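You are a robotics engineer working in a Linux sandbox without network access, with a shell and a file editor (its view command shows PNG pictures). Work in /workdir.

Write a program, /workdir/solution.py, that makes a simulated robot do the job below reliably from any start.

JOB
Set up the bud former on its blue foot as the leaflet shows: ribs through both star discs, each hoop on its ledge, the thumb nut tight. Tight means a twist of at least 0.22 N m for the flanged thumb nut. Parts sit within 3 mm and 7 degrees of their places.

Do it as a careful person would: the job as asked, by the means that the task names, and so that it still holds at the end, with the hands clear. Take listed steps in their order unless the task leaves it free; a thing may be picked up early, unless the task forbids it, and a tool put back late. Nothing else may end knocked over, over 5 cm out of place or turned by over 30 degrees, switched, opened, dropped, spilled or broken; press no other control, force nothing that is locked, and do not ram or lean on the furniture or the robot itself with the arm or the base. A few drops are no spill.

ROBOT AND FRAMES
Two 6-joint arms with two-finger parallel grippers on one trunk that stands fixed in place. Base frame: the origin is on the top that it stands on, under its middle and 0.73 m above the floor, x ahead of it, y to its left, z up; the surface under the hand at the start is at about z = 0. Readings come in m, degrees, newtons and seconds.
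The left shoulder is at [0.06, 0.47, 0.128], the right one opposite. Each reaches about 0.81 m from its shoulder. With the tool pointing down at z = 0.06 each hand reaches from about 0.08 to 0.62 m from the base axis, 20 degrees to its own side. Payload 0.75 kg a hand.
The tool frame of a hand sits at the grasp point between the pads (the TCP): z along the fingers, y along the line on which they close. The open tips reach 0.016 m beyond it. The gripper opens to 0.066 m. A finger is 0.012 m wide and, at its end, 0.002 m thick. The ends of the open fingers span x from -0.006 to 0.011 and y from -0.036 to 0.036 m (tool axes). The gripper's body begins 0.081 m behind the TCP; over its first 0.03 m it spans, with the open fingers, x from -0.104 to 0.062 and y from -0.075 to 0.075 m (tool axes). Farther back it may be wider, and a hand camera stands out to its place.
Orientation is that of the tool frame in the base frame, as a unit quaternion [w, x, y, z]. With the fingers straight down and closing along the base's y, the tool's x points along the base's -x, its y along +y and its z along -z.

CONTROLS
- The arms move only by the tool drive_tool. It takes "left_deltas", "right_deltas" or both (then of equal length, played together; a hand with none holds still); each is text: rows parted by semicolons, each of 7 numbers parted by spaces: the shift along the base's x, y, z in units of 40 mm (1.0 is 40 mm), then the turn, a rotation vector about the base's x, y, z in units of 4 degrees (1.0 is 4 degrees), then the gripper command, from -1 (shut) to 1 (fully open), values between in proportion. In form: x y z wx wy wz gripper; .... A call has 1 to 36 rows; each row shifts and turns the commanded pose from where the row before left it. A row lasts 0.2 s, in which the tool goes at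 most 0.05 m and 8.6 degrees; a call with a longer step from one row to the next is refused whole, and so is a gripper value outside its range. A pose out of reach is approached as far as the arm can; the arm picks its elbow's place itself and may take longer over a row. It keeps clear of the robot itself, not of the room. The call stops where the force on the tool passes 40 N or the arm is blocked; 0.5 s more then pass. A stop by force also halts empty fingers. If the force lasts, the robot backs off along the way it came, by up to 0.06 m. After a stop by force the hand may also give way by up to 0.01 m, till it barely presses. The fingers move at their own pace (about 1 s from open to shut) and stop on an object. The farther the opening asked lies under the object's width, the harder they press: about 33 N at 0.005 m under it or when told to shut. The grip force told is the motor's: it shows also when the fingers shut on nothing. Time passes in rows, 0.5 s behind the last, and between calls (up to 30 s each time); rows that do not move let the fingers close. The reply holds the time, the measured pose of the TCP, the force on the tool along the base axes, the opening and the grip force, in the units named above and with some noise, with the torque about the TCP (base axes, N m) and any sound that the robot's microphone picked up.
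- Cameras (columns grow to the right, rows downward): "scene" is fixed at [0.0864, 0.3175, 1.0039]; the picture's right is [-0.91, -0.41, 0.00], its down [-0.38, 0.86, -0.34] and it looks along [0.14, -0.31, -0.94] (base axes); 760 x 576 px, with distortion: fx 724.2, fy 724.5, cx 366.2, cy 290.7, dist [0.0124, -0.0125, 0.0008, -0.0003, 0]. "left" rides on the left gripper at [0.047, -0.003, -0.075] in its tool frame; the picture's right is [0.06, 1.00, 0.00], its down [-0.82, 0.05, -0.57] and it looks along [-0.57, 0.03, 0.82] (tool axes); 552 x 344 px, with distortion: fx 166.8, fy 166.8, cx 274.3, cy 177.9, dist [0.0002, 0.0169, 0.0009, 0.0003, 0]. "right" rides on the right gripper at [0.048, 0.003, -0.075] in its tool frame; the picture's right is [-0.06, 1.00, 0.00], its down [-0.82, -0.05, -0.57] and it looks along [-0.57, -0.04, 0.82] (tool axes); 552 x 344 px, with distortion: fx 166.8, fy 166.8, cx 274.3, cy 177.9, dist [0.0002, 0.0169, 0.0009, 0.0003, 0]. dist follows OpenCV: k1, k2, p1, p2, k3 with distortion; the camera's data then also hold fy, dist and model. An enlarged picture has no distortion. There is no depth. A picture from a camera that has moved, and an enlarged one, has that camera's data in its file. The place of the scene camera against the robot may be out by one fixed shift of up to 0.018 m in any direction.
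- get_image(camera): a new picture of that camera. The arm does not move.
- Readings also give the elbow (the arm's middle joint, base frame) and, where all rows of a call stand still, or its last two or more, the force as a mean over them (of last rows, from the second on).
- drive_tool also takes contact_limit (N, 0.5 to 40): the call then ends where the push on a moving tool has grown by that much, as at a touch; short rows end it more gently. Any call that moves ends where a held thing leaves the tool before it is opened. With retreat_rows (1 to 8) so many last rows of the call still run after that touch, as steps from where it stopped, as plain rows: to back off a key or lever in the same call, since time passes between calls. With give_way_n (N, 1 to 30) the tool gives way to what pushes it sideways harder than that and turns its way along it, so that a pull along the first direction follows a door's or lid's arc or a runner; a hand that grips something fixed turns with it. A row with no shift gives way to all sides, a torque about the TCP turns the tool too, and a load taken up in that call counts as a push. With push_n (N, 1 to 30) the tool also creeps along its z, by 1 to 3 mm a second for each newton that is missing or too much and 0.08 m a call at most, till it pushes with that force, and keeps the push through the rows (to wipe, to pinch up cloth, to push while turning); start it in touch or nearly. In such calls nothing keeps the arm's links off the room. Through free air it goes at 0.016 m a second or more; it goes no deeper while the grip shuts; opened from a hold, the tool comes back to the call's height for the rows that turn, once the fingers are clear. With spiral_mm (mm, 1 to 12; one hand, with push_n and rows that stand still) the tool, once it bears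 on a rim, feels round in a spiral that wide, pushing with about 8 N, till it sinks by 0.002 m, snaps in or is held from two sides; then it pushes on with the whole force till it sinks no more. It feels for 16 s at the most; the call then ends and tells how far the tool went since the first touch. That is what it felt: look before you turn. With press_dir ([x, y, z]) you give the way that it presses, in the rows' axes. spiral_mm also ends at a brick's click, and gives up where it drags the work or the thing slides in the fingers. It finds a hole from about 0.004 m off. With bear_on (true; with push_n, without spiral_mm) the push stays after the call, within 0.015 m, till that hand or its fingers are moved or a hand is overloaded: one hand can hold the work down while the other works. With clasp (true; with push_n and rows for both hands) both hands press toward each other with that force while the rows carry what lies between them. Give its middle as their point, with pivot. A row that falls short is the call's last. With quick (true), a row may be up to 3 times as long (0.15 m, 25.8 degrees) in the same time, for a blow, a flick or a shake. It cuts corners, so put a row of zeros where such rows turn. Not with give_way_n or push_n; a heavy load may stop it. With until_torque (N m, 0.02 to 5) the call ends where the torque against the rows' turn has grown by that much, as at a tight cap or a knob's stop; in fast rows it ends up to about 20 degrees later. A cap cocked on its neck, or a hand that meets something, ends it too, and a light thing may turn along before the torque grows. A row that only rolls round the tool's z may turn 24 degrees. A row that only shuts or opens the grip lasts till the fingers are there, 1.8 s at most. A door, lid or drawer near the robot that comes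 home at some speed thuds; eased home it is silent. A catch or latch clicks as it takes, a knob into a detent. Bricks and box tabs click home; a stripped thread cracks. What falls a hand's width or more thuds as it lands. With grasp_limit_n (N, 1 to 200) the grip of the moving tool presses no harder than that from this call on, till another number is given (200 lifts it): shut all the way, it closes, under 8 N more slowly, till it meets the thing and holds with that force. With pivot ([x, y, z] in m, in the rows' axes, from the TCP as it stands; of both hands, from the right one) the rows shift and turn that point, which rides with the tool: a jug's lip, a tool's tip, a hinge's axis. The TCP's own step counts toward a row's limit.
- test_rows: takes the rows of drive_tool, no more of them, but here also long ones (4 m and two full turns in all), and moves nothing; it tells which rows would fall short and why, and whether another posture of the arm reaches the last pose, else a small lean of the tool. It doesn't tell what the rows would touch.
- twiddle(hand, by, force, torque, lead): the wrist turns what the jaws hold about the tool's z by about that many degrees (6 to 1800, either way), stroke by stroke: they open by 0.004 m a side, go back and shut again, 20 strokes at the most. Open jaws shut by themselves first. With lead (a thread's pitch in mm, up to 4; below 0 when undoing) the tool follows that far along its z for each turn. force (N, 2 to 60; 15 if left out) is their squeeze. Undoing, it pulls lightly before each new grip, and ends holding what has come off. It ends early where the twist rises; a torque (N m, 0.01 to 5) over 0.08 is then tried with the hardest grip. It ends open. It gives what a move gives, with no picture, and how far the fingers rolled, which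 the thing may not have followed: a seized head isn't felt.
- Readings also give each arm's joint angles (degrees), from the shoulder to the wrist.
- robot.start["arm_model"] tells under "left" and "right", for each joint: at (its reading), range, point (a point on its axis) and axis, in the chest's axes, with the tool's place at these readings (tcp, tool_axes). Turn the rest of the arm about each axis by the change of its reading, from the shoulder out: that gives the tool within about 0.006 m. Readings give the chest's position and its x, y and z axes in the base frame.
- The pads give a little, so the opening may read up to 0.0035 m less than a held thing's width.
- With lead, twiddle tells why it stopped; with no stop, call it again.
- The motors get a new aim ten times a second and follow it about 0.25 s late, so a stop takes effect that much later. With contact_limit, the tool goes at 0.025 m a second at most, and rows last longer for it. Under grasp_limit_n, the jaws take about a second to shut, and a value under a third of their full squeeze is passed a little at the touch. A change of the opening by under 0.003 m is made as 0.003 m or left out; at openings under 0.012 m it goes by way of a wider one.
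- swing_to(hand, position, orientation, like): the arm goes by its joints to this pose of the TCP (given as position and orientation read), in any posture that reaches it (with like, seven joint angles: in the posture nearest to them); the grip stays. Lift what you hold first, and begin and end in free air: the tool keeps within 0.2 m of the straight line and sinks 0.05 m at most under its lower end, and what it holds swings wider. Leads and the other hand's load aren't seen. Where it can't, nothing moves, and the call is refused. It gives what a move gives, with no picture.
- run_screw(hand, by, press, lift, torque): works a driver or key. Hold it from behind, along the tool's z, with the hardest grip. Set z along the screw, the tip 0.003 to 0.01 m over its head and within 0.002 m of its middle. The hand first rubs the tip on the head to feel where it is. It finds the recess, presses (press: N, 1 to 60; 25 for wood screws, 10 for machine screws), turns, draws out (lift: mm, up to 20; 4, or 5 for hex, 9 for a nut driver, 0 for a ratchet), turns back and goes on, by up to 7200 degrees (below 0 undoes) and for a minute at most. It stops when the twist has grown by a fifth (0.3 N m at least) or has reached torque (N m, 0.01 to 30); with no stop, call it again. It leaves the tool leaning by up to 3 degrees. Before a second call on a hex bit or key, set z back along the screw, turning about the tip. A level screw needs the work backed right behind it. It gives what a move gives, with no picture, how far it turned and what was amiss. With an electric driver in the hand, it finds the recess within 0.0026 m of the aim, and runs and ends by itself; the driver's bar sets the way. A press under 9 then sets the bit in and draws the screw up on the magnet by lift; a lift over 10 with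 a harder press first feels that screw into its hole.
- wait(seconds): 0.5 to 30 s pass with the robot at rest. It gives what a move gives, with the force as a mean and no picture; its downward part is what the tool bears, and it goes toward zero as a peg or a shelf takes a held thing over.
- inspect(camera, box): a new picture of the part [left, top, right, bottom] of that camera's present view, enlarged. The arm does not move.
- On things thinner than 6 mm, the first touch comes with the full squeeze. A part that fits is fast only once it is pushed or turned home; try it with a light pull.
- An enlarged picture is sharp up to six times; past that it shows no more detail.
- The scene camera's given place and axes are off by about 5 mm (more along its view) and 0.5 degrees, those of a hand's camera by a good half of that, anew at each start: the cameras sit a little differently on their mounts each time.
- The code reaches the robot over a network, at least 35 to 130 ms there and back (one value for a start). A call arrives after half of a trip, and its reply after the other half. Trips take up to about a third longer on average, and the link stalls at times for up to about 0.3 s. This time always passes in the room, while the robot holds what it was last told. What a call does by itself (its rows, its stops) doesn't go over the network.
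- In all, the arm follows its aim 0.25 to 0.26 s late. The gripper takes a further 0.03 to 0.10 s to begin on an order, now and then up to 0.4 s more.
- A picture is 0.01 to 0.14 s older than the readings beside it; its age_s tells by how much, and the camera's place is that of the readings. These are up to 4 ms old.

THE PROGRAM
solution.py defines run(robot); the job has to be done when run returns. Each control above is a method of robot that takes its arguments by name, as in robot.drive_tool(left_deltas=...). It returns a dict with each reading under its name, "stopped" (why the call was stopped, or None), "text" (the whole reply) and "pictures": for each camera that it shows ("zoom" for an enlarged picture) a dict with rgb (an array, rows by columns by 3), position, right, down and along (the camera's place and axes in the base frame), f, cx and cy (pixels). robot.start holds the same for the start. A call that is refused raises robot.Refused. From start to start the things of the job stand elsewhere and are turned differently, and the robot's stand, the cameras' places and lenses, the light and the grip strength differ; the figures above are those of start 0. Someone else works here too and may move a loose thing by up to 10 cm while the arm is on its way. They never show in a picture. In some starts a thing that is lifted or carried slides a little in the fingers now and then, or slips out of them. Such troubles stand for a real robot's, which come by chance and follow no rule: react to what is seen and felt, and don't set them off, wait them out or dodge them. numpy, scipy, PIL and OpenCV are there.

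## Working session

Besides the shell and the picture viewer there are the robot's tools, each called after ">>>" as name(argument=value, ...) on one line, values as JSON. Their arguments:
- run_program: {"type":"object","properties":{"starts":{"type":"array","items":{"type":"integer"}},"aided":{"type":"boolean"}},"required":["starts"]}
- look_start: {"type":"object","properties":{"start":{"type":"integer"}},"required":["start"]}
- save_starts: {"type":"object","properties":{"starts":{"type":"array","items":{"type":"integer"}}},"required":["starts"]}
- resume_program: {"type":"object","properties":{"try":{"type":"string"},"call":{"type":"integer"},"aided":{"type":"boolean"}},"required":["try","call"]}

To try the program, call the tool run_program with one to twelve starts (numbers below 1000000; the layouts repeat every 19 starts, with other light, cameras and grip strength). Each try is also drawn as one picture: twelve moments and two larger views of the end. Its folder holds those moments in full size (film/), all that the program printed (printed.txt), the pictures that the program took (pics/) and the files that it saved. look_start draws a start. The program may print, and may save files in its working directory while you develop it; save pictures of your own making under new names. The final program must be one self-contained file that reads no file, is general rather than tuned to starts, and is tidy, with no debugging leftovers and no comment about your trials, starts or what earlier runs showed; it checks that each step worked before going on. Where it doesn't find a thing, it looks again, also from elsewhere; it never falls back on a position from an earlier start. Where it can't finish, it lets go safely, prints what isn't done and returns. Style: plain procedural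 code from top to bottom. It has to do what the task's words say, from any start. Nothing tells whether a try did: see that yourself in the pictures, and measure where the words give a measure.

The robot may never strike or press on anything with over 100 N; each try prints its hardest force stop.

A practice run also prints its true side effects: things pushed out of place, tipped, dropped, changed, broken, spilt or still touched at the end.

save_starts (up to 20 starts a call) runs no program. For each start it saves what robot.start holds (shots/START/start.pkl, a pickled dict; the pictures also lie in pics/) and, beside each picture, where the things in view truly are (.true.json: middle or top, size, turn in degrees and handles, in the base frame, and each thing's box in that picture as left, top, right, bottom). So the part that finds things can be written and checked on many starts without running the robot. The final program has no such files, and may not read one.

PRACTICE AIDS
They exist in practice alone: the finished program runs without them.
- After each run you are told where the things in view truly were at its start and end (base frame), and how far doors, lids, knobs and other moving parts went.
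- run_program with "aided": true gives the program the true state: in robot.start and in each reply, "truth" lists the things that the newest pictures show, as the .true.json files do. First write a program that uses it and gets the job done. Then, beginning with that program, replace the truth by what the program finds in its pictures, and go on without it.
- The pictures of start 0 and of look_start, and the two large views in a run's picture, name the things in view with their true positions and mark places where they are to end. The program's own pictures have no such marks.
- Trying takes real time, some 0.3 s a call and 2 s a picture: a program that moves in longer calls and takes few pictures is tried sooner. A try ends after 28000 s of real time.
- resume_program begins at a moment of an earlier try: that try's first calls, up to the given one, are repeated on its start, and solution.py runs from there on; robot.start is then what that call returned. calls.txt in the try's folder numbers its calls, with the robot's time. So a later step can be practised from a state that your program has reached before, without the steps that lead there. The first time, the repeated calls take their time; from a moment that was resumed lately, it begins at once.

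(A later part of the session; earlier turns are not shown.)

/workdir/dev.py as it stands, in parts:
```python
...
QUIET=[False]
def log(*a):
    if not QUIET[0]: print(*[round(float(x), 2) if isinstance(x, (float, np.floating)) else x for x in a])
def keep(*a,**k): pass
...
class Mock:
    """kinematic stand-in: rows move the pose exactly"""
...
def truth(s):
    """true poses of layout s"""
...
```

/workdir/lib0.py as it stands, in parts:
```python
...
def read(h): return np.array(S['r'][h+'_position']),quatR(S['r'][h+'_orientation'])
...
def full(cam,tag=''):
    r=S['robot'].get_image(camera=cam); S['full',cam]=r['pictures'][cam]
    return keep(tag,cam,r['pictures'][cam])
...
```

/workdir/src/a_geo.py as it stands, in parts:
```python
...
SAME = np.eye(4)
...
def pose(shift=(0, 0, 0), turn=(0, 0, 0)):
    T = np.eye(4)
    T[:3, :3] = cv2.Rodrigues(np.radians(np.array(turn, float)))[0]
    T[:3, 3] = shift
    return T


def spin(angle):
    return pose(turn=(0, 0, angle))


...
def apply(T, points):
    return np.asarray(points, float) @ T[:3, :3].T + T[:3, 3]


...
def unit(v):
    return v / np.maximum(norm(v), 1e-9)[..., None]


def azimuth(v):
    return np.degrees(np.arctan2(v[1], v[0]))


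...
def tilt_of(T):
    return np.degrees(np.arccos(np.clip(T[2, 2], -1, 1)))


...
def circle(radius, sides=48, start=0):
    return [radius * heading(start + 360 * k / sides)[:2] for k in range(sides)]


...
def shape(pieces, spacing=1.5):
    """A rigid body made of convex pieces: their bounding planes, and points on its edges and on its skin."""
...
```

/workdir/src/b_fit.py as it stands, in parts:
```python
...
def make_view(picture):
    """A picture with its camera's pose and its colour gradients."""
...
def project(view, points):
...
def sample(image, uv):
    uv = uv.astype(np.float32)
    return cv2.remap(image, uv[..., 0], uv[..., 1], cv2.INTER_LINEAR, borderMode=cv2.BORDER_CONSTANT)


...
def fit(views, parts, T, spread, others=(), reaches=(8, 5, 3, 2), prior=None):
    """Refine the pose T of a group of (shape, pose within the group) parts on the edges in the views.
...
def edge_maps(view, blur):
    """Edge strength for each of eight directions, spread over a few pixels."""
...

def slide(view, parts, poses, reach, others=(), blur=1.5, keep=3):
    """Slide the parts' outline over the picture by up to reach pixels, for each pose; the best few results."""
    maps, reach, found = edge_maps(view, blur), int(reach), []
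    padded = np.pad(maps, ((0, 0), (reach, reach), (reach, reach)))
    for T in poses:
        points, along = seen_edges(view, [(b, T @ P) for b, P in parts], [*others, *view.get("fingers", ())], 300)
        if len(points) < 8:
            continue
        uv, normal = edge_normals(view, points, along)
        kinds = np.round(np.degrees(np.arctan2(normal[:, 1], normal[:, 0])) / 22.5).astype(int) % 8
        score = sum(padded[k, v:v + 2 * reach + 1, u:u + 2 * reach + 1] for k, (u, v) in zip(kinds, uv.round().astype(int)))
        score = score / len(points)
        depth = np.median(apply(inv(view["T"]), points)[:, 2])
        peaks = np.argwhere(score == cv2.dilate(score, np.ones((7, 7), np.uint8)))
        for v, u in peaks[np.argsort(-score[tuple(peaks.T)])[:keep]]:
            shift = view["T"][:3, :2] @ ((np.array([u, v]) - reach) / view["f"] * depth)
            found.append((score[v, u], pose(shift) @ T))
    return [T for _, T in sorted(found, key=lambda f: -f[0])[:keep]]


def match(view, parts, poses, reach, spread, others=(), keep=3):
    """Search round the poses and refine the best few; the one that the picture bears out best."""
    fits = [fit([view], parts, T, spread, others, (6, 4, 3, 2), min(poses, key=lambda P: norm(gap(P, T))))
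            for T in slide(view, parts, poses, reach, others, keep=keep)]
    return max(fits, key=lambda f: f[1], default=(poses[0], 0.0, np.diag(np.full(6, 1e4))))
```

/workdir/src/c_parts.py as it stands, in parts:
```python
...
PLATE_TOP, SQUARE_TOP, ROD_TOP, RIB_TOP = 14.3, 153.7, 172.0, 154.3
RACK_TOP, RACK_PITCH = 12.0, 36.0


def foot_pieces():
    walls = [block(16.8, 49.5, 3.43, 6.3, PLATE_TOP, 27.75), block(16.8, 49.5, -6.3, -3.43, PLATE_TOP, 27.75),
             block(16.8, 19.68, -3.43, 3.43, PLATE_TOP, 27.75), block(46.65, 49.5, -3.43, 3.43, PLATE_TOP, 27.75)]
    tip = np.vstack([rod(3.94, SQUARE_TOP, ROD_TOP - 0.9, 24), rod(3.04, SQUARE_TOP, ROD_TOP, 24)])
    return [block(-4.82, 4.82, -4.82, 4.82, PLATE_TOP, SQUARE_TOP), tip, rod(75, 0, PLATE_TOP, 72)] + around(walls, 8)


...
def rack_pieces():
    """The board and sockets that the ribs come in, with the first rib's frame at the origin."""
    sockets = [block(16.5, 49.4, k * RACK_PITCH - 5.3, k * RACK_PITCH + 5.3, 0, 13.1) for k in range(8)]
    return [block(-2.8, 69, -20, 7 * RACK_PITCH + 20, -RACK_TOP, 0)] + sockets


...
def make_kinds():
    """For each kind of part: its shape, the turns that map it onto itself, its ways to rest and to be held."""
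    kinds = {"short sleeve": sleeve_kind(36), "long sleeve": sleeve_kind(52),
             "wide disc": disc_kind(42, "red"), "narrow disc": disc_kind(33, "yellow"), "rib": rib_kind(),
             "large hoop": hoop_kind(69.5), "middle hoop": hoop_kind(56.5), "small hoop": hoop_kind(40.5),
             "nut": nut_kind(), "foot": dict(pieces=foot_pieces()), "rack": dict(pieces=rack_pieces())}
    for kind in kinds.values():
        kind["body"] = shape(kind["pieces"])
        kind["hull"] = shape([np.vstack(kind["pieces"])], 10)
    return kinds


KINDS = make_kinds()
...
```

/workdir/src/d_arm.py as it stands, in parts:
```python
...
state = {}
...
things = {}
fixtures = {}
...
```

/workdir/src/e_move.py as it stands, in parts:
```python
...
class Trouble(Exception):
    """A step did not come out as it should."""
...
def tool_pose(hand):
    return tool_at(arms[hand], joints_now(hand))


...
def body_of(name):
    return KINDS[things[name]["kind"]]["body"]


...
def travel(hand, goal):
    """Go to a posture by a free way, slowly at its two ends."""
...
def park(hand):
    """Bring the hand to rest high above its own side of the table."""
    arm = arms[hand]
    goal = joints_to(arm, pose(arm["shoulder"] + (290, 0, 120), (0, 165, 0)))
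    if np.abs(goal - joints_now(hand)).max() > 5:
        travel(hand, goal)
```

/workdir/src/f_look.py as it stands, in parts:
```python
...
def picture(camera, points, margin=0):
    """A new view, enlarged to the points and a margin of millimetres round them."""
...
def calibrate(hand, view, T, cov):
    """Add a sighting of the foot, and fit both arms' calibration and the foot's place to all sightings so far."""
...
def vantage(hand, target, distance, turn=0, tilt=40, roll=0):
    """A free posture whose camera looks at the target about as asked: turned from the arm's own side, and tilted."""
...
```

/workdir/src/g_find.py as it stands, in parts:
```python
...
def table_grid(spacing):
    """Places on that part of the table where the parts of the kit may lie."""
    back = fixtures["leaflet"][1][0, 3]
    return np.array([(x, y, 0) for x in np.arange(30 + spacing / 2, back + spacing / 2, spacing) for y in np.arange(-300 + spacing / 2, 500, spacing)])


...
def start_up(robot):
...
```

```bash
cd /workdir && cat src/f_look.py src/g_find.py src/z_debug.py build.sh; cat exp.py; cat dev.py; cat sv.py
```

```text
# ---------------------------------------------------------------- cameras and calibration

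def eye_pose(arm, q, cal):
    return links(arm, q + joint_errors(cal, q))[1] @ pose(cal[6:9], cal[9:12]) @ arm["mount"]


def picture(camera, points, margin=0):
    """A new view, enlarged to the points and a margin of millimetres round them."""
    whole = dict(state["lenses"][camera])
    if camera in arms:
        whole["T"] = eye_pose(arms[camera], joints_now(camera), arms[camera]["cal"])
    size = np.array(whole["rgb"].shape[1::-1])
    points = np.vstack([np.array(points) + margin * s * whole["T"][:3, k] for s in (-1, 1) for k in (0, 1)])
    uv = np.clip(project(whole, points), 0, size)
    span = np.round(size * np.clip((np.ptp(uv, axis=0) / size).max(), 1 / 6, 1))
    corner = np.clip(np.round((uv.min(0) + uv.max(0) - span) / 2), 0, size - span)
    view = make_view(state["robot"].inspect(camera=camera, box=[int(v) for v in [*corner, *corner + span]])["pictures"]["zoom"])
    view["fingers"] = [b for hand in arms for b in solids(arms[hand], joints_now(hand), opening_now(hand))[:2 if hand == camera else 4]]
    if camera in arms:
        arm = arms[camera]
        view["q"] = joints_for(arm, view["T"] @ inv(arm["mount"]))
        view["T"] = eye_pose(arm, view["q"], arm["cal"])
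    else:
        view["T"] = whole["T"]
    return view


def calibrate(hand, view, T, cov):
    """Add a sighting of the foot, and fit both arms' calibration and the foot's place to all sightings so far."""
    cov = cov + np.diag(np.square([0.3, 0.3, 0.3, 0.08, 0.08, 0.08]))
    state["sightings"].append((hand, view["q"], inv(view["T"]) @ T, np.linalg.cholesky(np.linalg.inv(cov)).T))
    spread = np.tile([3, 1, 1, 4, 3, 3, 3, 3, 3, 0.3, 0.3, 0.3, 0.4, 0.4, 0.4, 0.6], 2)
    F = things["foot"]["T"]

    def misses(x):
        foot, cal = pose((x[32], x[33], 0), (0, 0, x[34])), dict(zip(arms, (x[:16], x[16:32])))
        each = [weight @ gap(foot, eye_pose(arms[h], q, cal[h]) @ seen) for h, q, seen, weight in state["sightings"]]
        return np.concatenate([x[:32] / spread, (x[32:34] - F[:2, 3]) / 20] + [m / (1 + m @ m / 25) ** 0.25 for m in each])

    x = least_squares(misses, np.r_[arms["left"]["cal"], arms["right"]["cal"], F[:2, 3], azimuth(F[:3, 0])], max_nfev=8).x
    arms["left"]["cal"], arms["right"]["cal"], things["foot"]["T"] = x[:16], x[16:32], pose((x[32], x[33], 0), (0, 0, x[34]))
    view["T"] = eye_pose(arms[hand], view["q"], arms[hand]["cal"])
    log("cal", hand, len(state["sightings"]), x[32:], gap(things["foot"]["T"], view["T"] @ state["sightings"][-1][2]), arms[hand]["cal"])


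def vantage(hand, target, distance, turn=0, tilt=40, roll=0):
    """A free posture whose camera looks at the target about as asked: turned from the arm's own side, and tilted."""
    arm, cloud, options = arms[hand], obstacles(hand), []
    for far, a, b in product((1, 1.15, 1.3), range(-60, 61, 20), (-20, -10, 0, 10, 20, 30)):
        gaze = spin(azimuth(target - arm["shoulder"]) + turn + a) @ pose(turn=(0, 180 - tilt - b, 0))
        T = pose(target) @ gaze @ spin(roll) @ pose((0, 0, -far * distance), (0, 43, 0)) @ pose(-arm["mount"][:3, 3])
        q = joints_to(arm, T)
        options.append((strain(arm, q) + 8 * (far - 1) + abs(a) / 30 + abs(b) / 15, q))
    for cost, q in sorted(options, key=lambda o: o[0]):
        if cost < np.inf and room(hand, q, cloud) > 25:
            return q
    raise Trouble(f"the {hand} hand finds no place to look from")


def sight_foot_roughly(hand):
    """The first sighting, while the hand's true direction is unknown: the foot is the large blue patch."""
    F = things["foot"]["T"]
    view = picture(hand, [F[:3, 3] + 30 * Z], 150)
    red, green, blue = cv2.GaussianBlur(view["rgb"], (0, 0), 2).astype(float).transpose(2, 0, 1)
    count, _, stats, middles = cv2.connectedComponentsWithStats(((blue > 1.25 * red + 5) & (blue > green)).astype(np.uint8))
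    if count < 2:
        return view, F, 0.0, None
    k, eye = 1 + stats[1:, 4].argmax(), view["T"][:3, 3]
    expected, seen = unit(F[:3, 3] + 14 * Z - eye), unit(view["T"][:3, :3] @ np.r_[(middles[k] - view["centre"]) / view["f"], 1])
    F = pose(eye, np.degrees(np.cross(expected, seen))) @ pose(-eye) @ F
    poses = [pose(seen * far) @ F @ spin(a) for far in (-25, -12, 0, 12, 25) for a in range(-12, 13, 4)]
    return view, *match(view, [(body_of("foot"), SAME)], poses, 25, (20, 20, 20, 5, 5, 5), bodies(["foot"]), keep=5)


def calibrate_hand(hand):
    """Look at the foot from several sides, since the readings are off by some degrees."""
    done = 0
    for turn, tilt, roll in ((0, 35, 0), (45, 40, 0), (45, 40, 45), (0, 55, 0), (-45, 40, -45), (-45, 40, 0), (0, 35, 50), (0, 35, -50)):
        F = things["foot"]["T"]
        travel(hand, vantage(hand, F[:3, 3] + 50 * Z, 290, turn, tilt, roll))
        if done:
            view = picture(hand, [F[:3, 3] + 10 * Z, F[:3, 3] + 110 * Z], 80)
            T, share, cov = match(view, [(body_of("foot"), SAME)], [F @ spin(a) for a in (-4, -2, 0, 2, 4)], 50, (12, 12, 12, 3, 3, 3), bodies(["foot"]))
        else:
            view, T, share, cov = sight_foot_roughly(hand)
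        keep("cal", view, share=share, T=T)
        if share > 0.45:
            calibrate(hand, view, *fit([view], [(body_of("foot"), SAME)], T, (20, 20, 20, 5, 5, 5), bodies(["foot"]), (3, 2, 2))[::2])
            done += 1
        if done == 6:
            return
    if done < 4:
        raise Trouble(f"the {hand} camera does not find the foot")


# ---------------------------------------------------------------- finding the parts

def table_grid(spacing):
    """Places on that part of the table where the parts of the kit may lie."""
    back = fixtures["leaflet"][1][0, 3]
    return np.array([(x, y, 0) for x in np.arange(30 + spacing / 2, back + spacing / 2, spacing) for y in np.arange(-300 + spacing / 2, 500, spacing)])


def find_leaflet(view):
    poses = [pose((540, y, 0), (0, 0, a)) for y in (-100, 0, 100) for a in range(-12, 13, 2)]
    T, share, _ = match(view, [(LEAFLET, SAME)], poses, 70, (50, 60, 3, 0.5, 0.5, 6))
    log("leaflet", T[:3, 3], share)
    return pose((T[0, 3] - 10, T[1, 3], 0), (0, 0, azimuth(T[:3, 0]))) if share > 0.4 else None


def find_foot(view):
    red, green, blue = cv2.GaussianBlur(view["rgb"], (0, 0), 2).astype(np.float32).transpose(2, 0, 1)
    mask = ((blue > 1.25 * red + 5) & (blue > green)).astype(np.float32)
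    places = table_grid(6) + PLATE_TOP * Z
    plate = np.array([(x, y, 0) for r in (30, 50, 68) for x, y in circle(r, 12)])
    cover = sample(mask, project(view, places[:, None] + plate)).mean(1)
    place = places[cover > 0.9 * cover.max()].mean(0) * (1, 1, 0)
    T, share, _ = match(view, [(body_of("foot"), SAME)], [pose(place) @ R for R in KINDS["foot"]["rests"]], 20, (20, 20, 2, 0.5, 0.5, 5))
    log("foot", place, cover.max(), T[:3, 3], turn_of(T), share)
    return pose(T[:3, 3] * (1, 1, 0), (0, 0, wrap(azimuth(T[:3, 0]), 45))) if share > 0.4 and cover.max() > 0.4 else None


def start_up(robot):
    start = robot.start
    state.update(robot=robot, readings=dict(start), sightings=[], lenses={c: make_view(p) for c, p in start["pictures"].items()})
    for hand in ("left", "right"):
        arm = arms[hand] = make_arm(start["arm_model"][hand], start["chest position"])
        arm.update(aim=read_pose(hand), mount=inv(read_pose(hand)) @ state["lenses"][hand]["T"])
        fixtures[hand + " base"] = shape([rod(110, 0, 25), rod(70, 25, 170)], 6), pose(arm["shoulder"] * (1, 1, 0))
    for name in [*KINDS, *[f"rib {k + 1}" for k in range(8)]]:
        if name != "rib":
            things[name] = dict(kind="rib" if name.startswith("rib") else name, T=None, placed=False)
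    fixtures["pole"] = shape([rod(50, 0, 70), rod(30, 70, 600)], 5), SAME
    fixtures["other work"] = shape([block(170, 700, -800, -330, 0, 110)], 8), SAME
    fixtures["other leaflet"] = LEAFLET, pose((470, -560, 0))
    fixtures["unseen"] = shape([block(40, 540, -330, 440, 0, 165)], 8), SAME
    leaflet = find_leaflet(state["lenses"]["scene"])
    fixtures["leaflet"] = LEAFLET, pose((470, 0, 0)) if leaflet is None else leaflet


import pickle, time, traceback
np.set_printoptions(precision=2, suppress=True, linewidth=200)
LOG = open("log.txt", "w")
KEPT = [0]
T0 = time.time()


def log(*a):
    print("%6.1f %4d" % (state["readings"]["clock"], time.time() - T0), *[round(float(x), 2) if isinstance(x, (float, np.floating)) else x for x in a], file=LOG, flush=True)


def keep(tag, view, **k):
    KEPT[0] += 1
    log("pic", KEPT[0], tag, *[(n, round(float(v), 2)) for n, v in k.items() if np.isscalar(v)])
    d = {n: v for n, v in view.items() if isinstance(n, str) and n not in ("slopes", "fingers", "rgb")}
    d["png"] = cv2.imencode(".png", view["rgb"])[1]
    d.update(tag=tag, info=k, things={n: dict(t) for n, t in things.items()}, fixtures={n: f[1] for n, f in fixtures.items()},
             arms={h: dict(a) for h, a in arms.items()}, readings={n: v for n, v in state["readings"].items() if n not in ("pictures", "text", "truth")})
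    with open("views.pkl", "ab") as f:
        pickle.dump(d, f)
#!/bin/bash
cd /workdir; cat src/[a-y]_*.py src/z_debug.py ${1:-exp.py} > solution.py


def run(robot):
    try:
        start_up(robot)
        park("left"); park("right")
        view = picture("scene", table_grid(50))
        keep("scene", view)
        things["foot"]["T"] = find_foot(view)
        for hand in ("right", "left"):
            calibrate_hand(hand)
            for x, y in dict(right=((150, -80), (300, -200), (450, -60), (330, 100)), left=((130, 80), (160, 290), (420, 330), (430, 130)))[hand]:
                try:
                    travel(hand, vantage(hand, np.array([x, y, 0.]), 330, 0, 30))
                    keep("survey", picture(hand, [(x, y, 0)], 170))
                except Trouble as e:
                    log(e)
            park(hand)
        keep("scene", picture("scene", table_grid(50)))
    except Exception:
        log(traceback.format_exc()); print(traceback.format_exc()[-400:])
import pickle,glob,sys,time,os,json
for f in sorted(glob.glob('/workdir/src/[a-y]_*.py')): exec(compile(open(f).read(),f,'exec'))
np.set_printoptions(precision=2,suppress=True,linewidth=200)
QUIET=[False]
def log(*a):
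    if not QUIET[0]: print(*[round(float(x), 2) if isinstance(x, (float, np.floating)) else x for x in a])
def keep(*a,**k): pass
def rundir(n,s='*'): return glob.glob('/workdir/runs/%03d_*start%s'%(n,s))[0]
def views(n,s='*'):
    out=[None]
    with open(rundir(n,s)+'/views.pkl','rb') as f:
        while True:
            try: out.append(pickle.load(f))
            except Exception: return out
def restore(d):
    """set globals as they were when the view was kept; return the view"""
    things.clear(); things.update({n:dict(t) for n,t in d['things'].items()}); arms.update({h:dict(a) for h,a in d['arms'].items()}); state['readings']=d['readings']
    for n,T in d['fixtures'].items():
        if n in fixtures: fixtures[n]=(fixtures[n][0],T)
        elif n=='leaflet': fixtures[n]=(LEAFLET,T)
    v=make_view(dict(rgb=cv2.imdecode(d['png'],1),right=X,down=Y,along=Z,position=(0,0,0),f=1,cx=0,cy=0))
    v.update({k:d[k] for k in ('T','f','centre','dist','q') if k in d})
    cam=min(arms,key=lambda h:norm(tool_pose(h)[:3,3]-v['T'][:3,3])) if 'q' in d else 'scene'; v['camera']=cam
    v['fingers']=[b for hand in arms for b in solids(arms[hand], joints_now(hand), opening_now(hand))[:2 if hand == cam else 4]]
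    return v
def overlay(view,bs,others=(),sc=1.0,col=(0,255,0),im=None,text=''):
    if im is None: im=cv2.resize(view['rgb'],None,fx=sc,fy=sc,interpolation=cv2.INTER_CUBIC if sc>1 else cv2.INTER_AREA)
    if len(bs):
        p,a=seen_edges(view,bs,others,1500)
        for u,v in (project(view,p)+0.5)*sc-0.5: cv2.circle(im,(int(u*16),int(v*16)),9,col,-1,cv2.LINE_AA,4)
    if text: cv2.putText(im,text,(4,14),0,0.5,(0,0,0),3,cv2.LINE_AA); cv2.putText(im,text,(4,14),0,0.5,(255,255,0),1,cv2.LINE_AA)
    return im
def show(ims,cols=2,name='a'):
    h=max(i.shape[0] for i in ims);w=max(i.shape[1] for i in ims)
    g=np.zeros((h*((len(ims)+cols-1)//cols),w*cols,3),np.uint8)
    for k,i in enumerate(ims): g[(k//cols)*h:(k//cols)*h+i.shape[0],(k%cols)*w:(k%cols)*w+i.shape[1]]=i
    cv2.imwrite(f'/workdir/v/{name}.png',g[...,::-1])
def back(view,uv,z):
    d=view['T'][:3,:3]@np.r_[(np.array(uv)-view['centre'])/view['f'],1]; e=view['T'][:3,3]
    return e+d*(z-e[2])/d[2]
class Mock:
    """kinematic stand-in: rows move the pose exactly"""
    def __init__(s,n):
        s.start=pickle.load(open(f'/workdir/shots/{n}/start.pkl','rb')); s.r={k:v for k,v in s.start.items() if k!='pictures'}; s.rows=0
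    def drive_tool(s,**k):
        for h in('left','right'):
            for row in k.get(h+'_deltas','').split(';') if h+'_deltas' in k else ():
                v=np.array(row.split(),float); assert norm(v[:3])*40<=50 and norm(v[3:6])*4<=8.6,row
                w,x,y,z=s.r[h+'_orientation']; q=(Rotation.from_rotvec(v[3:6]*4,degrees=True)*Rotation.from_quat([x,y,z,w])).as_quat()
                s.r[h+'_orientation']=[q[3],*q[:3]]; s.r[h+'_position']=np.array(s.r[h+'_position'])+v[:3]*0.04; s.r[h+'_grip_width']=(v[6]+1)*0.033; s.r['clock']+=0.2
        s.r['clock']+=0.6
        return dict(s.r)

NAMES={'short sleeve':'short sleeve','long sleeve':'long sleeve','wide star disc':'wide disc','narrow star disc':'narrow disc','large former hoop':'large hoop','middle former hoop':'middle hoop','small former hoop':'small hoop','flanged thumb nut':'nut'}
def truth(s):
    """true poses of layout s"""
    out={}; ribs={}
    for f in glob.glob(f'/workdir/shots/{s%19}/pics/*.true.json'):
        for t in json.load(open(f))['things']:
            c=np.array(t['centre'])*1000
            if t['name']=='plywood rib': ribs[round(c[0])]=(c,t['yaw']); continue
            n=NAMES[t['name']]; H=KINDS[n]['body']['middle'][2]
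            out[n]=pose(c,(0,0,t['yaw']))@(pose(turn=(0,90,0)) if 'sleeve' in n and c[2]<13 else SAME)@pose((0,0,-H))
            if 'sleeve' in n and c[2]<13: out[n]=pose(c,(0,0,-8))@spin(90+0)@pose(turn=(0,90,0))@pose((0,0,-H)) 
    c,yaw=ribs[min(ribs)]; out['rack']=R=pose(c,(0,0,yaw))@pose((-46,0,-70))
    for k in range(8): out[f'rib {k+1}']=R@pose((0,36*k,0))
    return out
from dev import *
# sv.py run start cols scale idx...   (overlay of known things; idx with 'n' suffix: none)
n,s,cols,sc=int(sys.argv[1]),sys.argv[2],int(sys.argv[3]),float(sys.argv[4]); V=views(n,s); ims=[]
for a in sys.argv[5:]:
    d=V[int(a.rstrip('n'))]; v=restore(d)
    if 'name' in d['info'] and 'T' in d['info']:
        nm=d['info']['name']; bs=[(body_of(nm),d['info']['T'])]; oth=bodies([nm])
    else: bs=bodies(); oth=[]
    ims.append(overlay(v,[] if a.endswith('n') else bs,oth+v['fingers'],sc=sc*552/v['rgb'].shape[1],text=a+' '+d['tag']))
show(ims,cols)
```

```bash
cd /workdir && ls start0/pics shots/0/pics runs runs/010_start0 runs/010_start0/* | head -80; cat shots/0/pics/000_scene.true.json | head -c 2500
```

```text
runs/010_start0/calls.txt
runs/010_start0/film.png
runs/010_start0/log.txt
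runs/010_start0/printed.txt
runs/010_start0/solution.py
runs/010_start0/views.pkl

runs:
002_start2
003_start2
004_start2
005_start2
006_start17
006_start2
007_start2
008_start2
009_start17
009_start2
010_start0
010_start10
010_start12
010_start3
010_start4
010_start7

runs/010_start0:
calls.txt
film
film.png
log.txt
pics
printed.txt
solution.py
views.pkl

runs/010_start0/film:
00_0s.png
01_12s.png
02_25s.png
03_31s.png
04_47s.png
05_61s.png
06_78s.png
07_91s.png
08_106s.png
09_113s.png
10_126s.png
11_136s.png

runs/010_start0/pics:
000_left.json
000_left.png
000_right.json
000_right.png
000_scene.json
000_scene.png
005_zoom.json
005_zoom.png
008_zoom.json
008_zoom.png
011_zoom.json
011_zoom.png
014_zoom.json
014_zoom.png
016_zoom.json
016_zoom.png
019_zoom.json
019_zoom.png
022_zoom.json
022_zoom.png
025_zoom.json
025_zoom.png
027_zoom.json
027_zoom.png
030_zoom.json
030_zoom.png
032_zoom.json
032_zoom.png
037_zoom.json
037_zoom.png
{"time_s": 0.0, "things": [{"name": "plywood rib", "centre": [0.228, 0.115, 0.082], "size": [0.052, 0.006, 0.14], "yaw": -93.0, "tilt": 0, "foot_top_z": [0.012, 0.152], "box": [321, 342, 347, 386]}, {"name": "plywood rib", "centre": [0.264, 0.113, 0.082], "size": [0.052, 0.006, 0.14], "yaw": -93.0, "tilt": 0, "foot_top_z": [0.012, 0.152], "box": [295, 331, 323, 374]}, {"name": "plywood rib", "centre": [0.3, 0.112, 0.082], "size": [0.052, 0.006, 0.14], "yaw": -93.0, "tilt": 0, "foot_top_z": [0.012, 0.152], "box": [270, 319, 300, 362]}, {"name": "plywood rib", "centre": [0.336, 0.11, 0.082], "size": [0.052, 0.006, 0.14], "yaw": -93.0, "tilt": 0, "foot_top_z": [0.012, 0.152], "box": [244, 307, 277, 351]}, {"name": "plywood rib", "centre": [0.372, 0.108, 0.082], "size": [0.052, 0.006, 0.14], "yaw": -93.0, "tilt": 0, "foot_top_z": [0.012, 0.152],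 "box": [219, 295, 255, 339]}, {"name": "plywood rib", "centre": [0.408, 0.107, 0.082], "size": [0.052, 0.006, 0.14], "yaw": -93.0, "tilt": 0, "foot_top_z": [0.012, 0.152], "box": [194, 283, 232, 327]}, {"name": "plywood rib", "centre": [0.444, 0.105, 0.082], "size": [0.052, 0.006, 0.14], "yaw": -93.0, "tilt": 0, "foot_top_z": [0.012, 0.152], "box": [169, 272, 210, 298]}, {"name": "plywood rib", "centre": [0.48, 0.103, 0.082], "size": [0.052, 0.006, 0.14], "yaw": -93.0, "tilt": 0, "foot_top_z": [0.012, 0.152], "box": [145, 260, 188, 297]}, {"name": "short sleeve", "centre": [0.127, 0.013, 0.018], "size": [0.024, 0.024, 0.036], "yaw": 45.0, "tilt": 0, "foot_top_z": [0.0, 0.036], "box": [423, 322, 443, 346]}, {"name": "wide star disc", "centre": [0.259, 0.253, 0.028], "size": [0.084, 0.084, 0.008], "yaw": -162.0, "tilt": 0, "foot_top_z": [0.024, 0.032], "box": [239, 418, 303, 483]}, {"name": "long sleeve", "centre": [0.144, 0.294, 0.026], "size": [0.024, 0.024, 0.052], "yaw": -108.0, "tilt": 0, "foot_top_z": [0.0, 0.052], "box": [325, 507, 345, 528]}, {"name": "narrow star disc", "centre": [0.454, 0.316, 0.028], "size": [0.066, 0.066, 0.008], "yaw": -162.0, "tilt": 0, "foot_top_z": [0.024, 0.032], "box": [92, 415, 127, 458]}, {"name": "large former hoop", "centre": [0.192, -0.232, 0.03], "size": [0.143, 0.143, 0.006], "yaw": 176.0, "tilt": 0, "foot_top_z": [0.027, 0.033], "box": [409, 133, 504, 216]}, {"name": "middle former hoop", "centre": [0.35, -0.244, 0.03], "size": [0.117, 0.117, 0.006], "yaw": 176.0, "tilt": 0, "foot_top_z": [0.027, 0.033], "box": [332, 98, 403, 163]}, {"name": "small former hoop", "centre": [0.192
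```

View /workdir/start0/pics/000_scene.png

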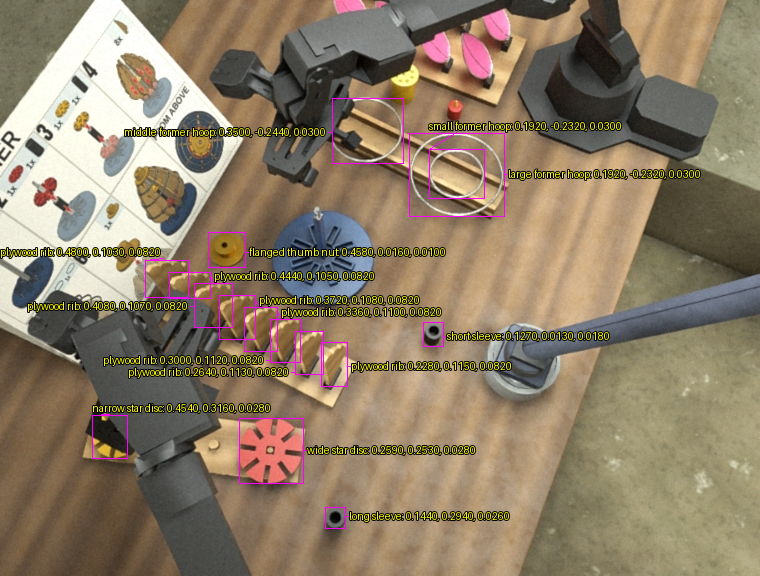

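```bash
cd /workdir && grep -E "pic" runs/010_start0/log.txt | cut -c1-80; python3 - <<'E'
import json,glob
from dev import *
for s in range(19):
    t=truth(s)
    print(s,' '.join('%s(%d,%d)'%(n[:1]+n.split()[-1][:2],*t[n][:2,3]) for n in ('short sleeve','long sleeve','nut','wide disc','narrow disc','large hoop','middle hoop','rack') if n in t), int(azimuth(t['rack'][:3,0])))
E
```

```text
  12.1   15 pic 1 scene
  19.0   26 pic 2 cal ('share', 0.93)
  25.0   33 pic 3 cal ('share', 0.94)
  30.7   41 pic 4 cal ('share', 0.92)
  35.6   46 pic 5 cal ('share', 0.93)
  40.6   52 pic 6 cal ('share', 0.91)
  46.7   59 pic 7 cal ('share', 0.93)
  52.4   65 pic 8 survey
  56.8   69 pic 9 survey
  61.1   75 pic 10 survey
  65.3   80 pic 11 survey
  77.9   92 pic 12 cal ('share', 0.89)
  84.2   99 pic 13 cal ('share', 0.89)
  90.6  105 pic 14 cal ('share', 0.91)
  95.9  111 pic 15 cal ('share', 0.88)
 100.6  115 pic 16 cal ('share', 0.91)
 106.5  121 pic 17 cal ('share', 0.89)
 112.6  126 pic 18 survey
 119.9  132 pic 19 survey
 126.3  138 pic 20 survey
 130.5  141 pic 21 survey
 135.4  146 pic 22 scene
0 ssl(127,13) lsl(144,294) nnu(458,16) wdi(259,253) ndi(454,316) lho(192,-232) mho(350,-244) rra(230,160) -93
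1 ssl(215,22) lsl(459,56) nnu(122,-29) wdi(252,260) ndi(456,270) lho(218,-230) mho(376,-232) rra(71,135) -85
2 ssl(233,332) lsl(453,47) nnu(454,-48) wdi(278,245) ndi(483,250) lho(284,-223) mho(441,-233) rra(130,179) -92
3 ssl(528,-13) lsl(238,325) nnu(191,-149) wdi(317,247) ndi(521,265) lho(334,-205) mho(492,-197) rra(113,133) -82
4 ssl(335,347) lsl(384,390) nnu(451,67) wdi(227,277) ndi(429,310) lho(182,-162) mho(339,-146) rra(193,202) -94
5 ssl(99,91) lsl(477,62) nnu(118,269) wdi(241,285) ndi(445,297) lho(267,-219) mho(424,-204) rra(172,145) -86
6 ssl(177,-3) lsl(487,263) nnu(54,94) wdi(214,322) ndi(406,250) lho(195,-216) mho(353,-223) rra(197,132) -84
7 ssl(336,289) lsl(267,316) nnu(192,-56) wdi(220,245) ndi(425,245) lho(147,-196) mho(305,-199) rra(219,141) -81
8 ssl(149,255) lsl(321,324) nnu(101,-3) wdi(238,252) ndi(443,243) lho(239,-212) mho(395,-236) rra(159,151) -90
9 ssl(476,320) lsl(240,331) nnu(508,-112) wdi(271,234) ndi(475,247) lho(196,-208) mho(352,-233) rra(168,165) -95
10 ssl(390,364) lsl(227,107) nnu(95,120) wdi(290,318) ndi(495,307) lho(320,-175) mho(478,-166) rra(285,203) -92
11 ssl(304,337) lsl(487,255) nnu(99,-36) wdi(181,258) ndi(386,263) lho(282,-203) mho(440,-198) rra(190,167) -98
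12 ssl(350,413) lsl(434,440) nnu(74,298) wdi(237,325) ndi(441,341) lho(207,-141) mho(365,-133) rra(176,246) -90
13 ssl(213,-40) lsl(146,34) nnu(147,148) wdi(216,303) ndi(414,247) lho(201,-225) mho(358,-211) rra(232,168) -97
14 ssl(155,315) lsl(288,323) nnu(176,-52) wdi(209,244) ndi(414,245) lho(264,-232) mho(422,-229) rra(167,147) -83
15 ssl(451,-23) lsl(285,330) nnu(112,126) wdi(256,253) ndi(461,249) lho(210,-207) mho(365,-235) rra(215,179) -93
16 ssl(213,44) lsl(497,324) nnu(185,-63) wdi(251,238) ndi(456,243) lho(259,-232) mho(417,-217) rra(242,149) -89
17 ssl(190,337) lsl(469,-29) nnu(450,46) wdi(273,271) ndi(478,260) lho(278,-228) mho(436,-226) rra(194,174) -88
18 ssl(485,339) lsl(473,-19) nnu(505,57) wdi(181,254) ndi(386,247) lho(292,-218) mho(450,-222) rra(265,181) -91
```

```bash
cd /workdir && python3 sv.py 10 0 3 1 1n 8n 9n 10n 11n 18n 19n 20n 21n
```

```text
(no output)
```

View /workdir/v/a.png

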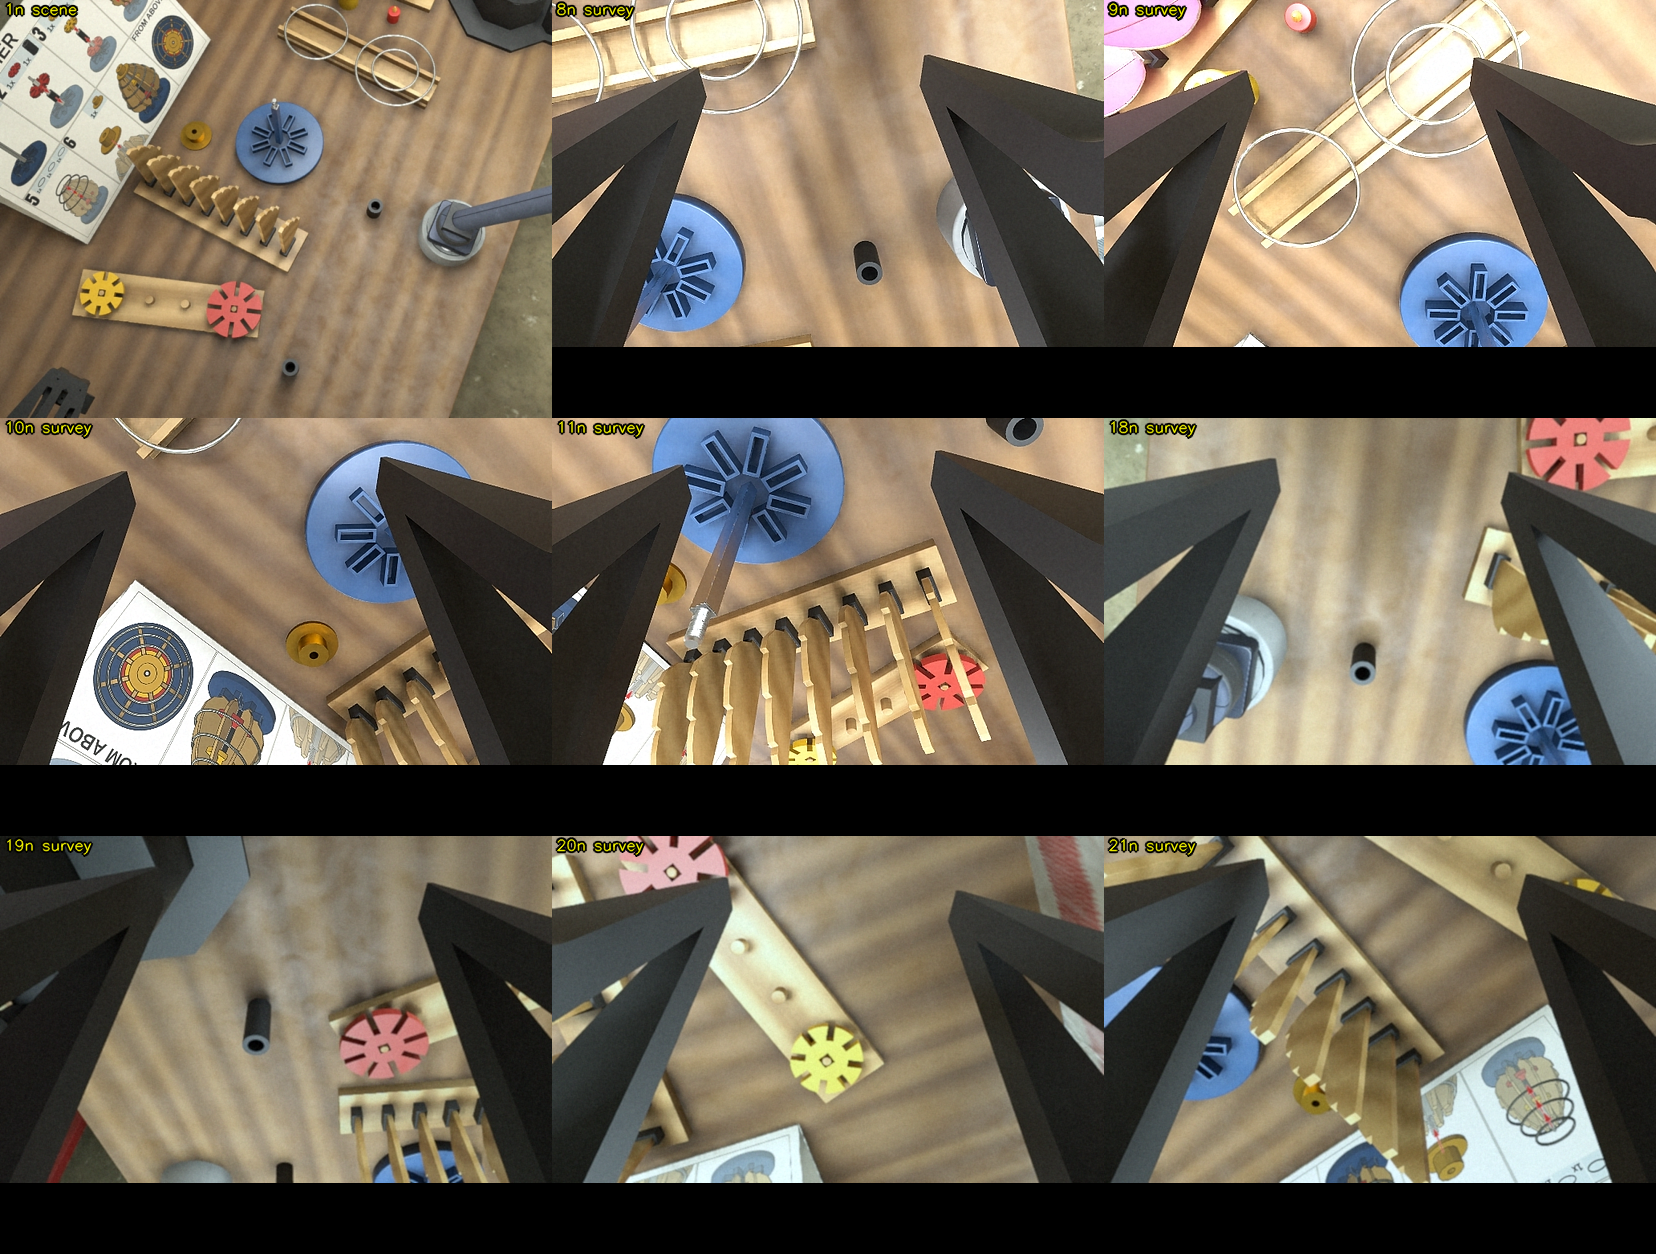

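```bash
cd /workdir && python3 - <<'E'
import re
p='src/f_look.py'; s=open(p).read()
s=s.replace("""pose((0, 0, -far * distance), (0, 43, 0))""","""pose((0, 0, -far * distance), (0, 10, 0))""")
a=s.index("def sight_foot_roughly"); 
s=s[:a]+'''def table_grid(spacing):
    """Places on that part of the table where the parts of the kit may lie."""
    back = fixtures["leaflet"][1][0, 3]
    return np.array([(x, y, 0) for x in np.arange(spacing / 2, back + 40, spacing) for y in np.arange(spacing / 2 - 320, 520, spacing)])


def sight_foot_roughly(hand):
    """The first sighting, while the hand's true direction is unknown: the foot is the large blue patch."""
    F = things["foot"]["T"]
    view = picture(hand, [F[:3, 3]], 170)
    red, green, blue = cv2.GaussianBlur(view["rgb"], (0, 0), 2).astype(np.float32).transpose(2, 0, 1)
    mask = ((blue > 1.25 * red + 5) & (blue > green)).astype(np.float32)
    places = table_grid(6)
    plate = np.array([(x, y, PLATE_TOP) for r in (30, 50, 68) for x, y in circle(r, 12)])
    cover = sample(mask, project(view, places[:, None] + plate)).mean(1)
    place = places[cover >= 0.9 * cover.max()].mean(0)
    poses = [pose(place + far * unit(place - view["T"][:3, 3]), (0, 0, azimuth(F[:3, 0]) + a))
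             for far in (-30, -15, 0, 15, 30) for a in range(-20, 21, 5)]
    T, share, _ = match(view, [(body_of("foot"), SAME)], poses, 25, (20, 20, 20, 5, 5, 5), keep=6)
    if not state["sightings"] and cover.max() > 0.3:
        things["foot"]["T"] = pose(place, (0, 0, azimuth(T[:3, 0])))
    return view, T, share


def calibrate_hand(hand):
    """Look at the foot from several sides, since the readings are off by some degrees. Returns the views."""
    foot, views = [(body_of("foot"), SAME)], []
    for turn, tilt, roll in 2 * [(0, 30, 0), (45, 40, 0), (45, 40, 45), (0, 60, 0), (-45, 40, -45), (-45, 40, 0), (0, 30, 60), (0, 30, -60)]:
        F = things["foot"]["T"]
        travel(hand, vantage(hand, F[:3, 3] + 50 * Z, 290 if views else 400, turn, tilt, roll))
        if views:
            view = picture(hand, [F[:3, 3] + 10 * Z, F[:3, 3] + 110 * Z], 80)
            T, share, _ = match(view, foot, [F @ spin(a) for a in (-4, -2, 0, 2, 4)], 60, (12, 12, 12, 3, 3, 3), keep=5)
        else:
            view, T, share = sight_foot_roughly(hand)
        keep("cal", view, share=share, T=T)
        if share > 0.5:
            calibrate(hand, view, *fit([view], foot, T, (20, 20, 20, 5, 5, 5), (), (3, 2, 2))[::2])
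            views.append(view)
        if len(views) == 7:
            return views
    raise Trouble(f"the {hand} camera does not find the foot")
'''
s=s.replace("(x[32:34] - F[:2, 3]) / 20]","(x[32:34] - F[:2, 3]) / 100]")
open(p,'w').write(s)
p='src/g_find.py'; s=open(p).read()
a=s.index("def table_grid"); b=s.index("def find_leaflet"); s=s[:a]+s[b:]
a=s.index("def find_foot"); b=s.index("def start_up")
s=s[:a]+'''def top_view(views, level, middle, reach):
    """The edges of all views, laid flat on a level above the table and averaged."""
    half = int((reach + 80) / 1.25)
    lens = dict(position=(middle + (level + 5000) * Z) / 1000, right=X, down=-Y, along=-Z, f=4000, cx=half, cy=half)
    u, v = np.meshgrid(*2 * [1.25 * np.arange(-half, half + 1)])
    grid = middle + np.dstack([u, -v, np.full(u.shape, level)])
    total, count = np.zeros((8, *u.shape), np.float32), np.full(u.shape, 0.3, np.float32)
    for view in views:
        free = np.full(view["rgb"].shape[:2], 255, np.uint8)
        for body, T in view["fingers"][:2]:
            cv2.fillConvexPoly(free, cv2.convexHull(project(view, apply(T, body["corners"][:8])).astype(np.int32)), 0)
            cv2.fillConvexPoly(free, cv2.convexHull(project(view, apply(T, body["corners"][4:12])).astype(np.int32)), 0)
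        uv = project(view, grid)
        free = cv2.erode(sample(free, uv), np.ones((15, 15), np.uint8))
        x, y, w, h = cv2.boundingRect(free)
        if w and h:
            crop = np.s_[..., y:y + h, x:x + w]
            flat = make_view(dict(lens, rgb=sample(cv2.GaussianBlur(view["rgb"], (0, 0), 0.8), uv[y:y + h, x:x + w])))
            total[crop] += edge_maps(flat, 1.2) * (free[crop] > 0)
            count[crop] += free[crop] > 0
    return {**make_view(dict(lens, rgb=np.zeros(grid.shape, np.uint8))), ("maps", 1.2): total / count}


def candidates(kind, views, middle, reach):
    """Poses in which the outline of a part at rest suits the views best."""
    found = []
    for level, rests in KINDS[kind]["rests"].items():
        top = top_view(views, level, middle, reach)
        found += slide(top, [(KINDS[kind]["body"], SAME)], [pose(middle) @ R for R in rests], reach / 1.25, blur=1.2, keep=4, most=120)
    return found


'''+s[b:]
open(p,'w').write(s)
p='src/b_fit.py'; s=open(p).read()
s=s.replace("blur=1.5, keep=3):","blur=1.5, keep=3, most=300):").replace('''view.get("fingers", ())], 300)''','''view.get("fingers", ())], most)''')
open(p,'w').write(s)
p='src/c_parts.py'; s=open(p).read()
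s=s.replace('''"rack": dict(pieces=rack_pieces())}''','''
             "rack": dict(pieces=rack_pieces(), rests={18: [spin(a) @ RACK_MIDDLE for a in range(0, 180, 2)]})}''').replace("dict(pieces=foot_pieces()), \n","dict(pieces=foot_pieces()),\n")
s=s.replace("RACK_TOP, RACK_PITCH = 12.0, 36.0\n","RACK_TOP, RACK_PITCH = 12.0, 36.0\nRACK_MIDDLE = pose((-33, -3.5 * RACK_PITCH, RACK_TOP))\n")
open(p,'w').write(s)
E
cat > exp.py <<'E'


def run(robot):
    try:
        start_up(robot)
        park("left"); park("right")
        things["foot"]["T"] = pose((320, 0, 0))
        for hand in ("right", "left"):
            calibrate_hand(hand)
            for x, y in dict(right=((450, -20), (450, -200), (300, -200), (300, -20), (130, -20), (130, -200)), left=((130, 150), (300, 150), (450, 150), (450, 350), (300, 350), (130, 350)))[hand]:
                try:
                    travel(hand, vantage(hand, np.array([x, y, 0.]), 380, 0, 10))
                    keep("survey", picture(hand, [(x, y, 0)], 150))
                except Trouble as e:
                    log(e)
            park(hand)
    except Exception:
        log(traceback.format_exc()); print(traceback.format_exc()[-400:])
E
./build.sh; cat > t15.py <<'E'
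from dev import *
for s in (0,4,12):
    m=Mock(s); QUIET[0]=True; start_up(m); park('left'); park('right'); things['foot']['T']=pose((330,0,0))
    for hand in ("right","left"):
        for turn, tilt, roll in [(0, 30, 0), (45, 40, 0), (45, 40, 45), (0, 60, 0), (-45, 40, -45), (-45, 40, 0), (0, 30, 60), (0, 30, -60)]:
            q=vantage(hand,np.array([330,0,50.]),290,turn,tilt,roll); travel(hand,q); 
            if s==0: print(hand,q.round(), tool_pose(hand)[:3,3].round())
        for x, y in dict(right=((450, -20), (450, -200), (300, -200), (300, -20), (130, -20), (130, -200)), left=((130, 150), (300, 150), (450, 150), (450, 350), (300, 350), (130, 350)))[hand]:
            q=vantage(hand, np.array([x, y, 0.]), 380, 0, 10); travel(hand,q)
            if s==0: print(x,y,q.round(), tool_pose(hand)[:3,3].round(), round(180-tilt_of(tool_pose(hand))))
        park(hand)
    print(m.r['clock'])
E
time python3 t15.py
```

```text
right [60. 19. 68.  0. 73. -0.] [295. -67. 247.]
right [ 39.  24.  67.  28.  77. -69.] [ 361. -104.  231.]
right [ 39.  17.  80.  31.  68. -12.] [ 345. -119.  223.]
right [60.  7. 89.  0. 55. -1.] [279. -96. 231.]
right [ 78.  38.  41. -24.  96.  16.] [245.  -1. 243.]
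right [ 74.  12.  83. -21.  63.  44.] [243. -65. 231.]
right [51. 13. 78. 14. 65. 45.] [310. -95. 237.]
right [ 69.  14.  77. -13.  66. -46.] [263. -62. 240.]
450 -20 [49. 21. 59.  0. 79. -0.] [ 373. -113.  275.] 20
450 -200 [34. 14. 64.  0. 92. -0.] [ 393. -243.  291.] 10
300 -200 [ 48.   9.  67.  -0. 103.  -1.] [ 289. -216.  299.] 0
300 -20 [61. 22. 53.  0. 95. -0.] [269. -84. 291.] 10
130 -20 [ 81.  31.  38.   0. 111.  -0.] [130. -40. 299.] 0
130 -200 [ 75.  10.  67.  -0. 113.  -1.] [ 141. -169.  298.] 10
left [-60.  19.  68.  -0.  73.   1.] [296.  67. 247.]
left [-74.  12.  83.  20.  63. -44.] [244.  65. 231.]
left [-77.  38.  40.  24.  96. -16.] [246.   1. 243.]
left [-60.   7.  89.  -0.  55.   1.] [279.  96. 231.]
left [-39.  17.  79. -31.  68.  12.] [346. 119. 223.]
left [-40.  24.  66. -28.  78.  69.] [362. 103. 231.]
left [-69.  14.  76.  13.  66.  46.] [263.  62. 240.]
left [-51.  14.  78. -14.  66. -45.] [311.  95. 237.]
130 150 [-77.   3.  74.  -0. 103.   1.] [130. 169. 299.] 0
300 150 [-53.  18.  57.   0. 105.   1.] [292. 167. 299.] 0
450 150 [-39.  21.  55.  -0.  94.   1.] [398. 198. 291.] 10
450 350 [-17.  19.  55.   0. 106.   1.] [433. 359. 299.] 0
300 350 [-26.  -8.  85.   0. 103.   1.] [285. 362. 299.] 0
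130 350 [-59.  -1.  83.   0. 118.   1.] [176. 279. 288.] 20
152.19999999999985
152.19999999999985
152.19999999999985
real	0m7.324s
user	0m7.476s
sys	0m0.148s
```

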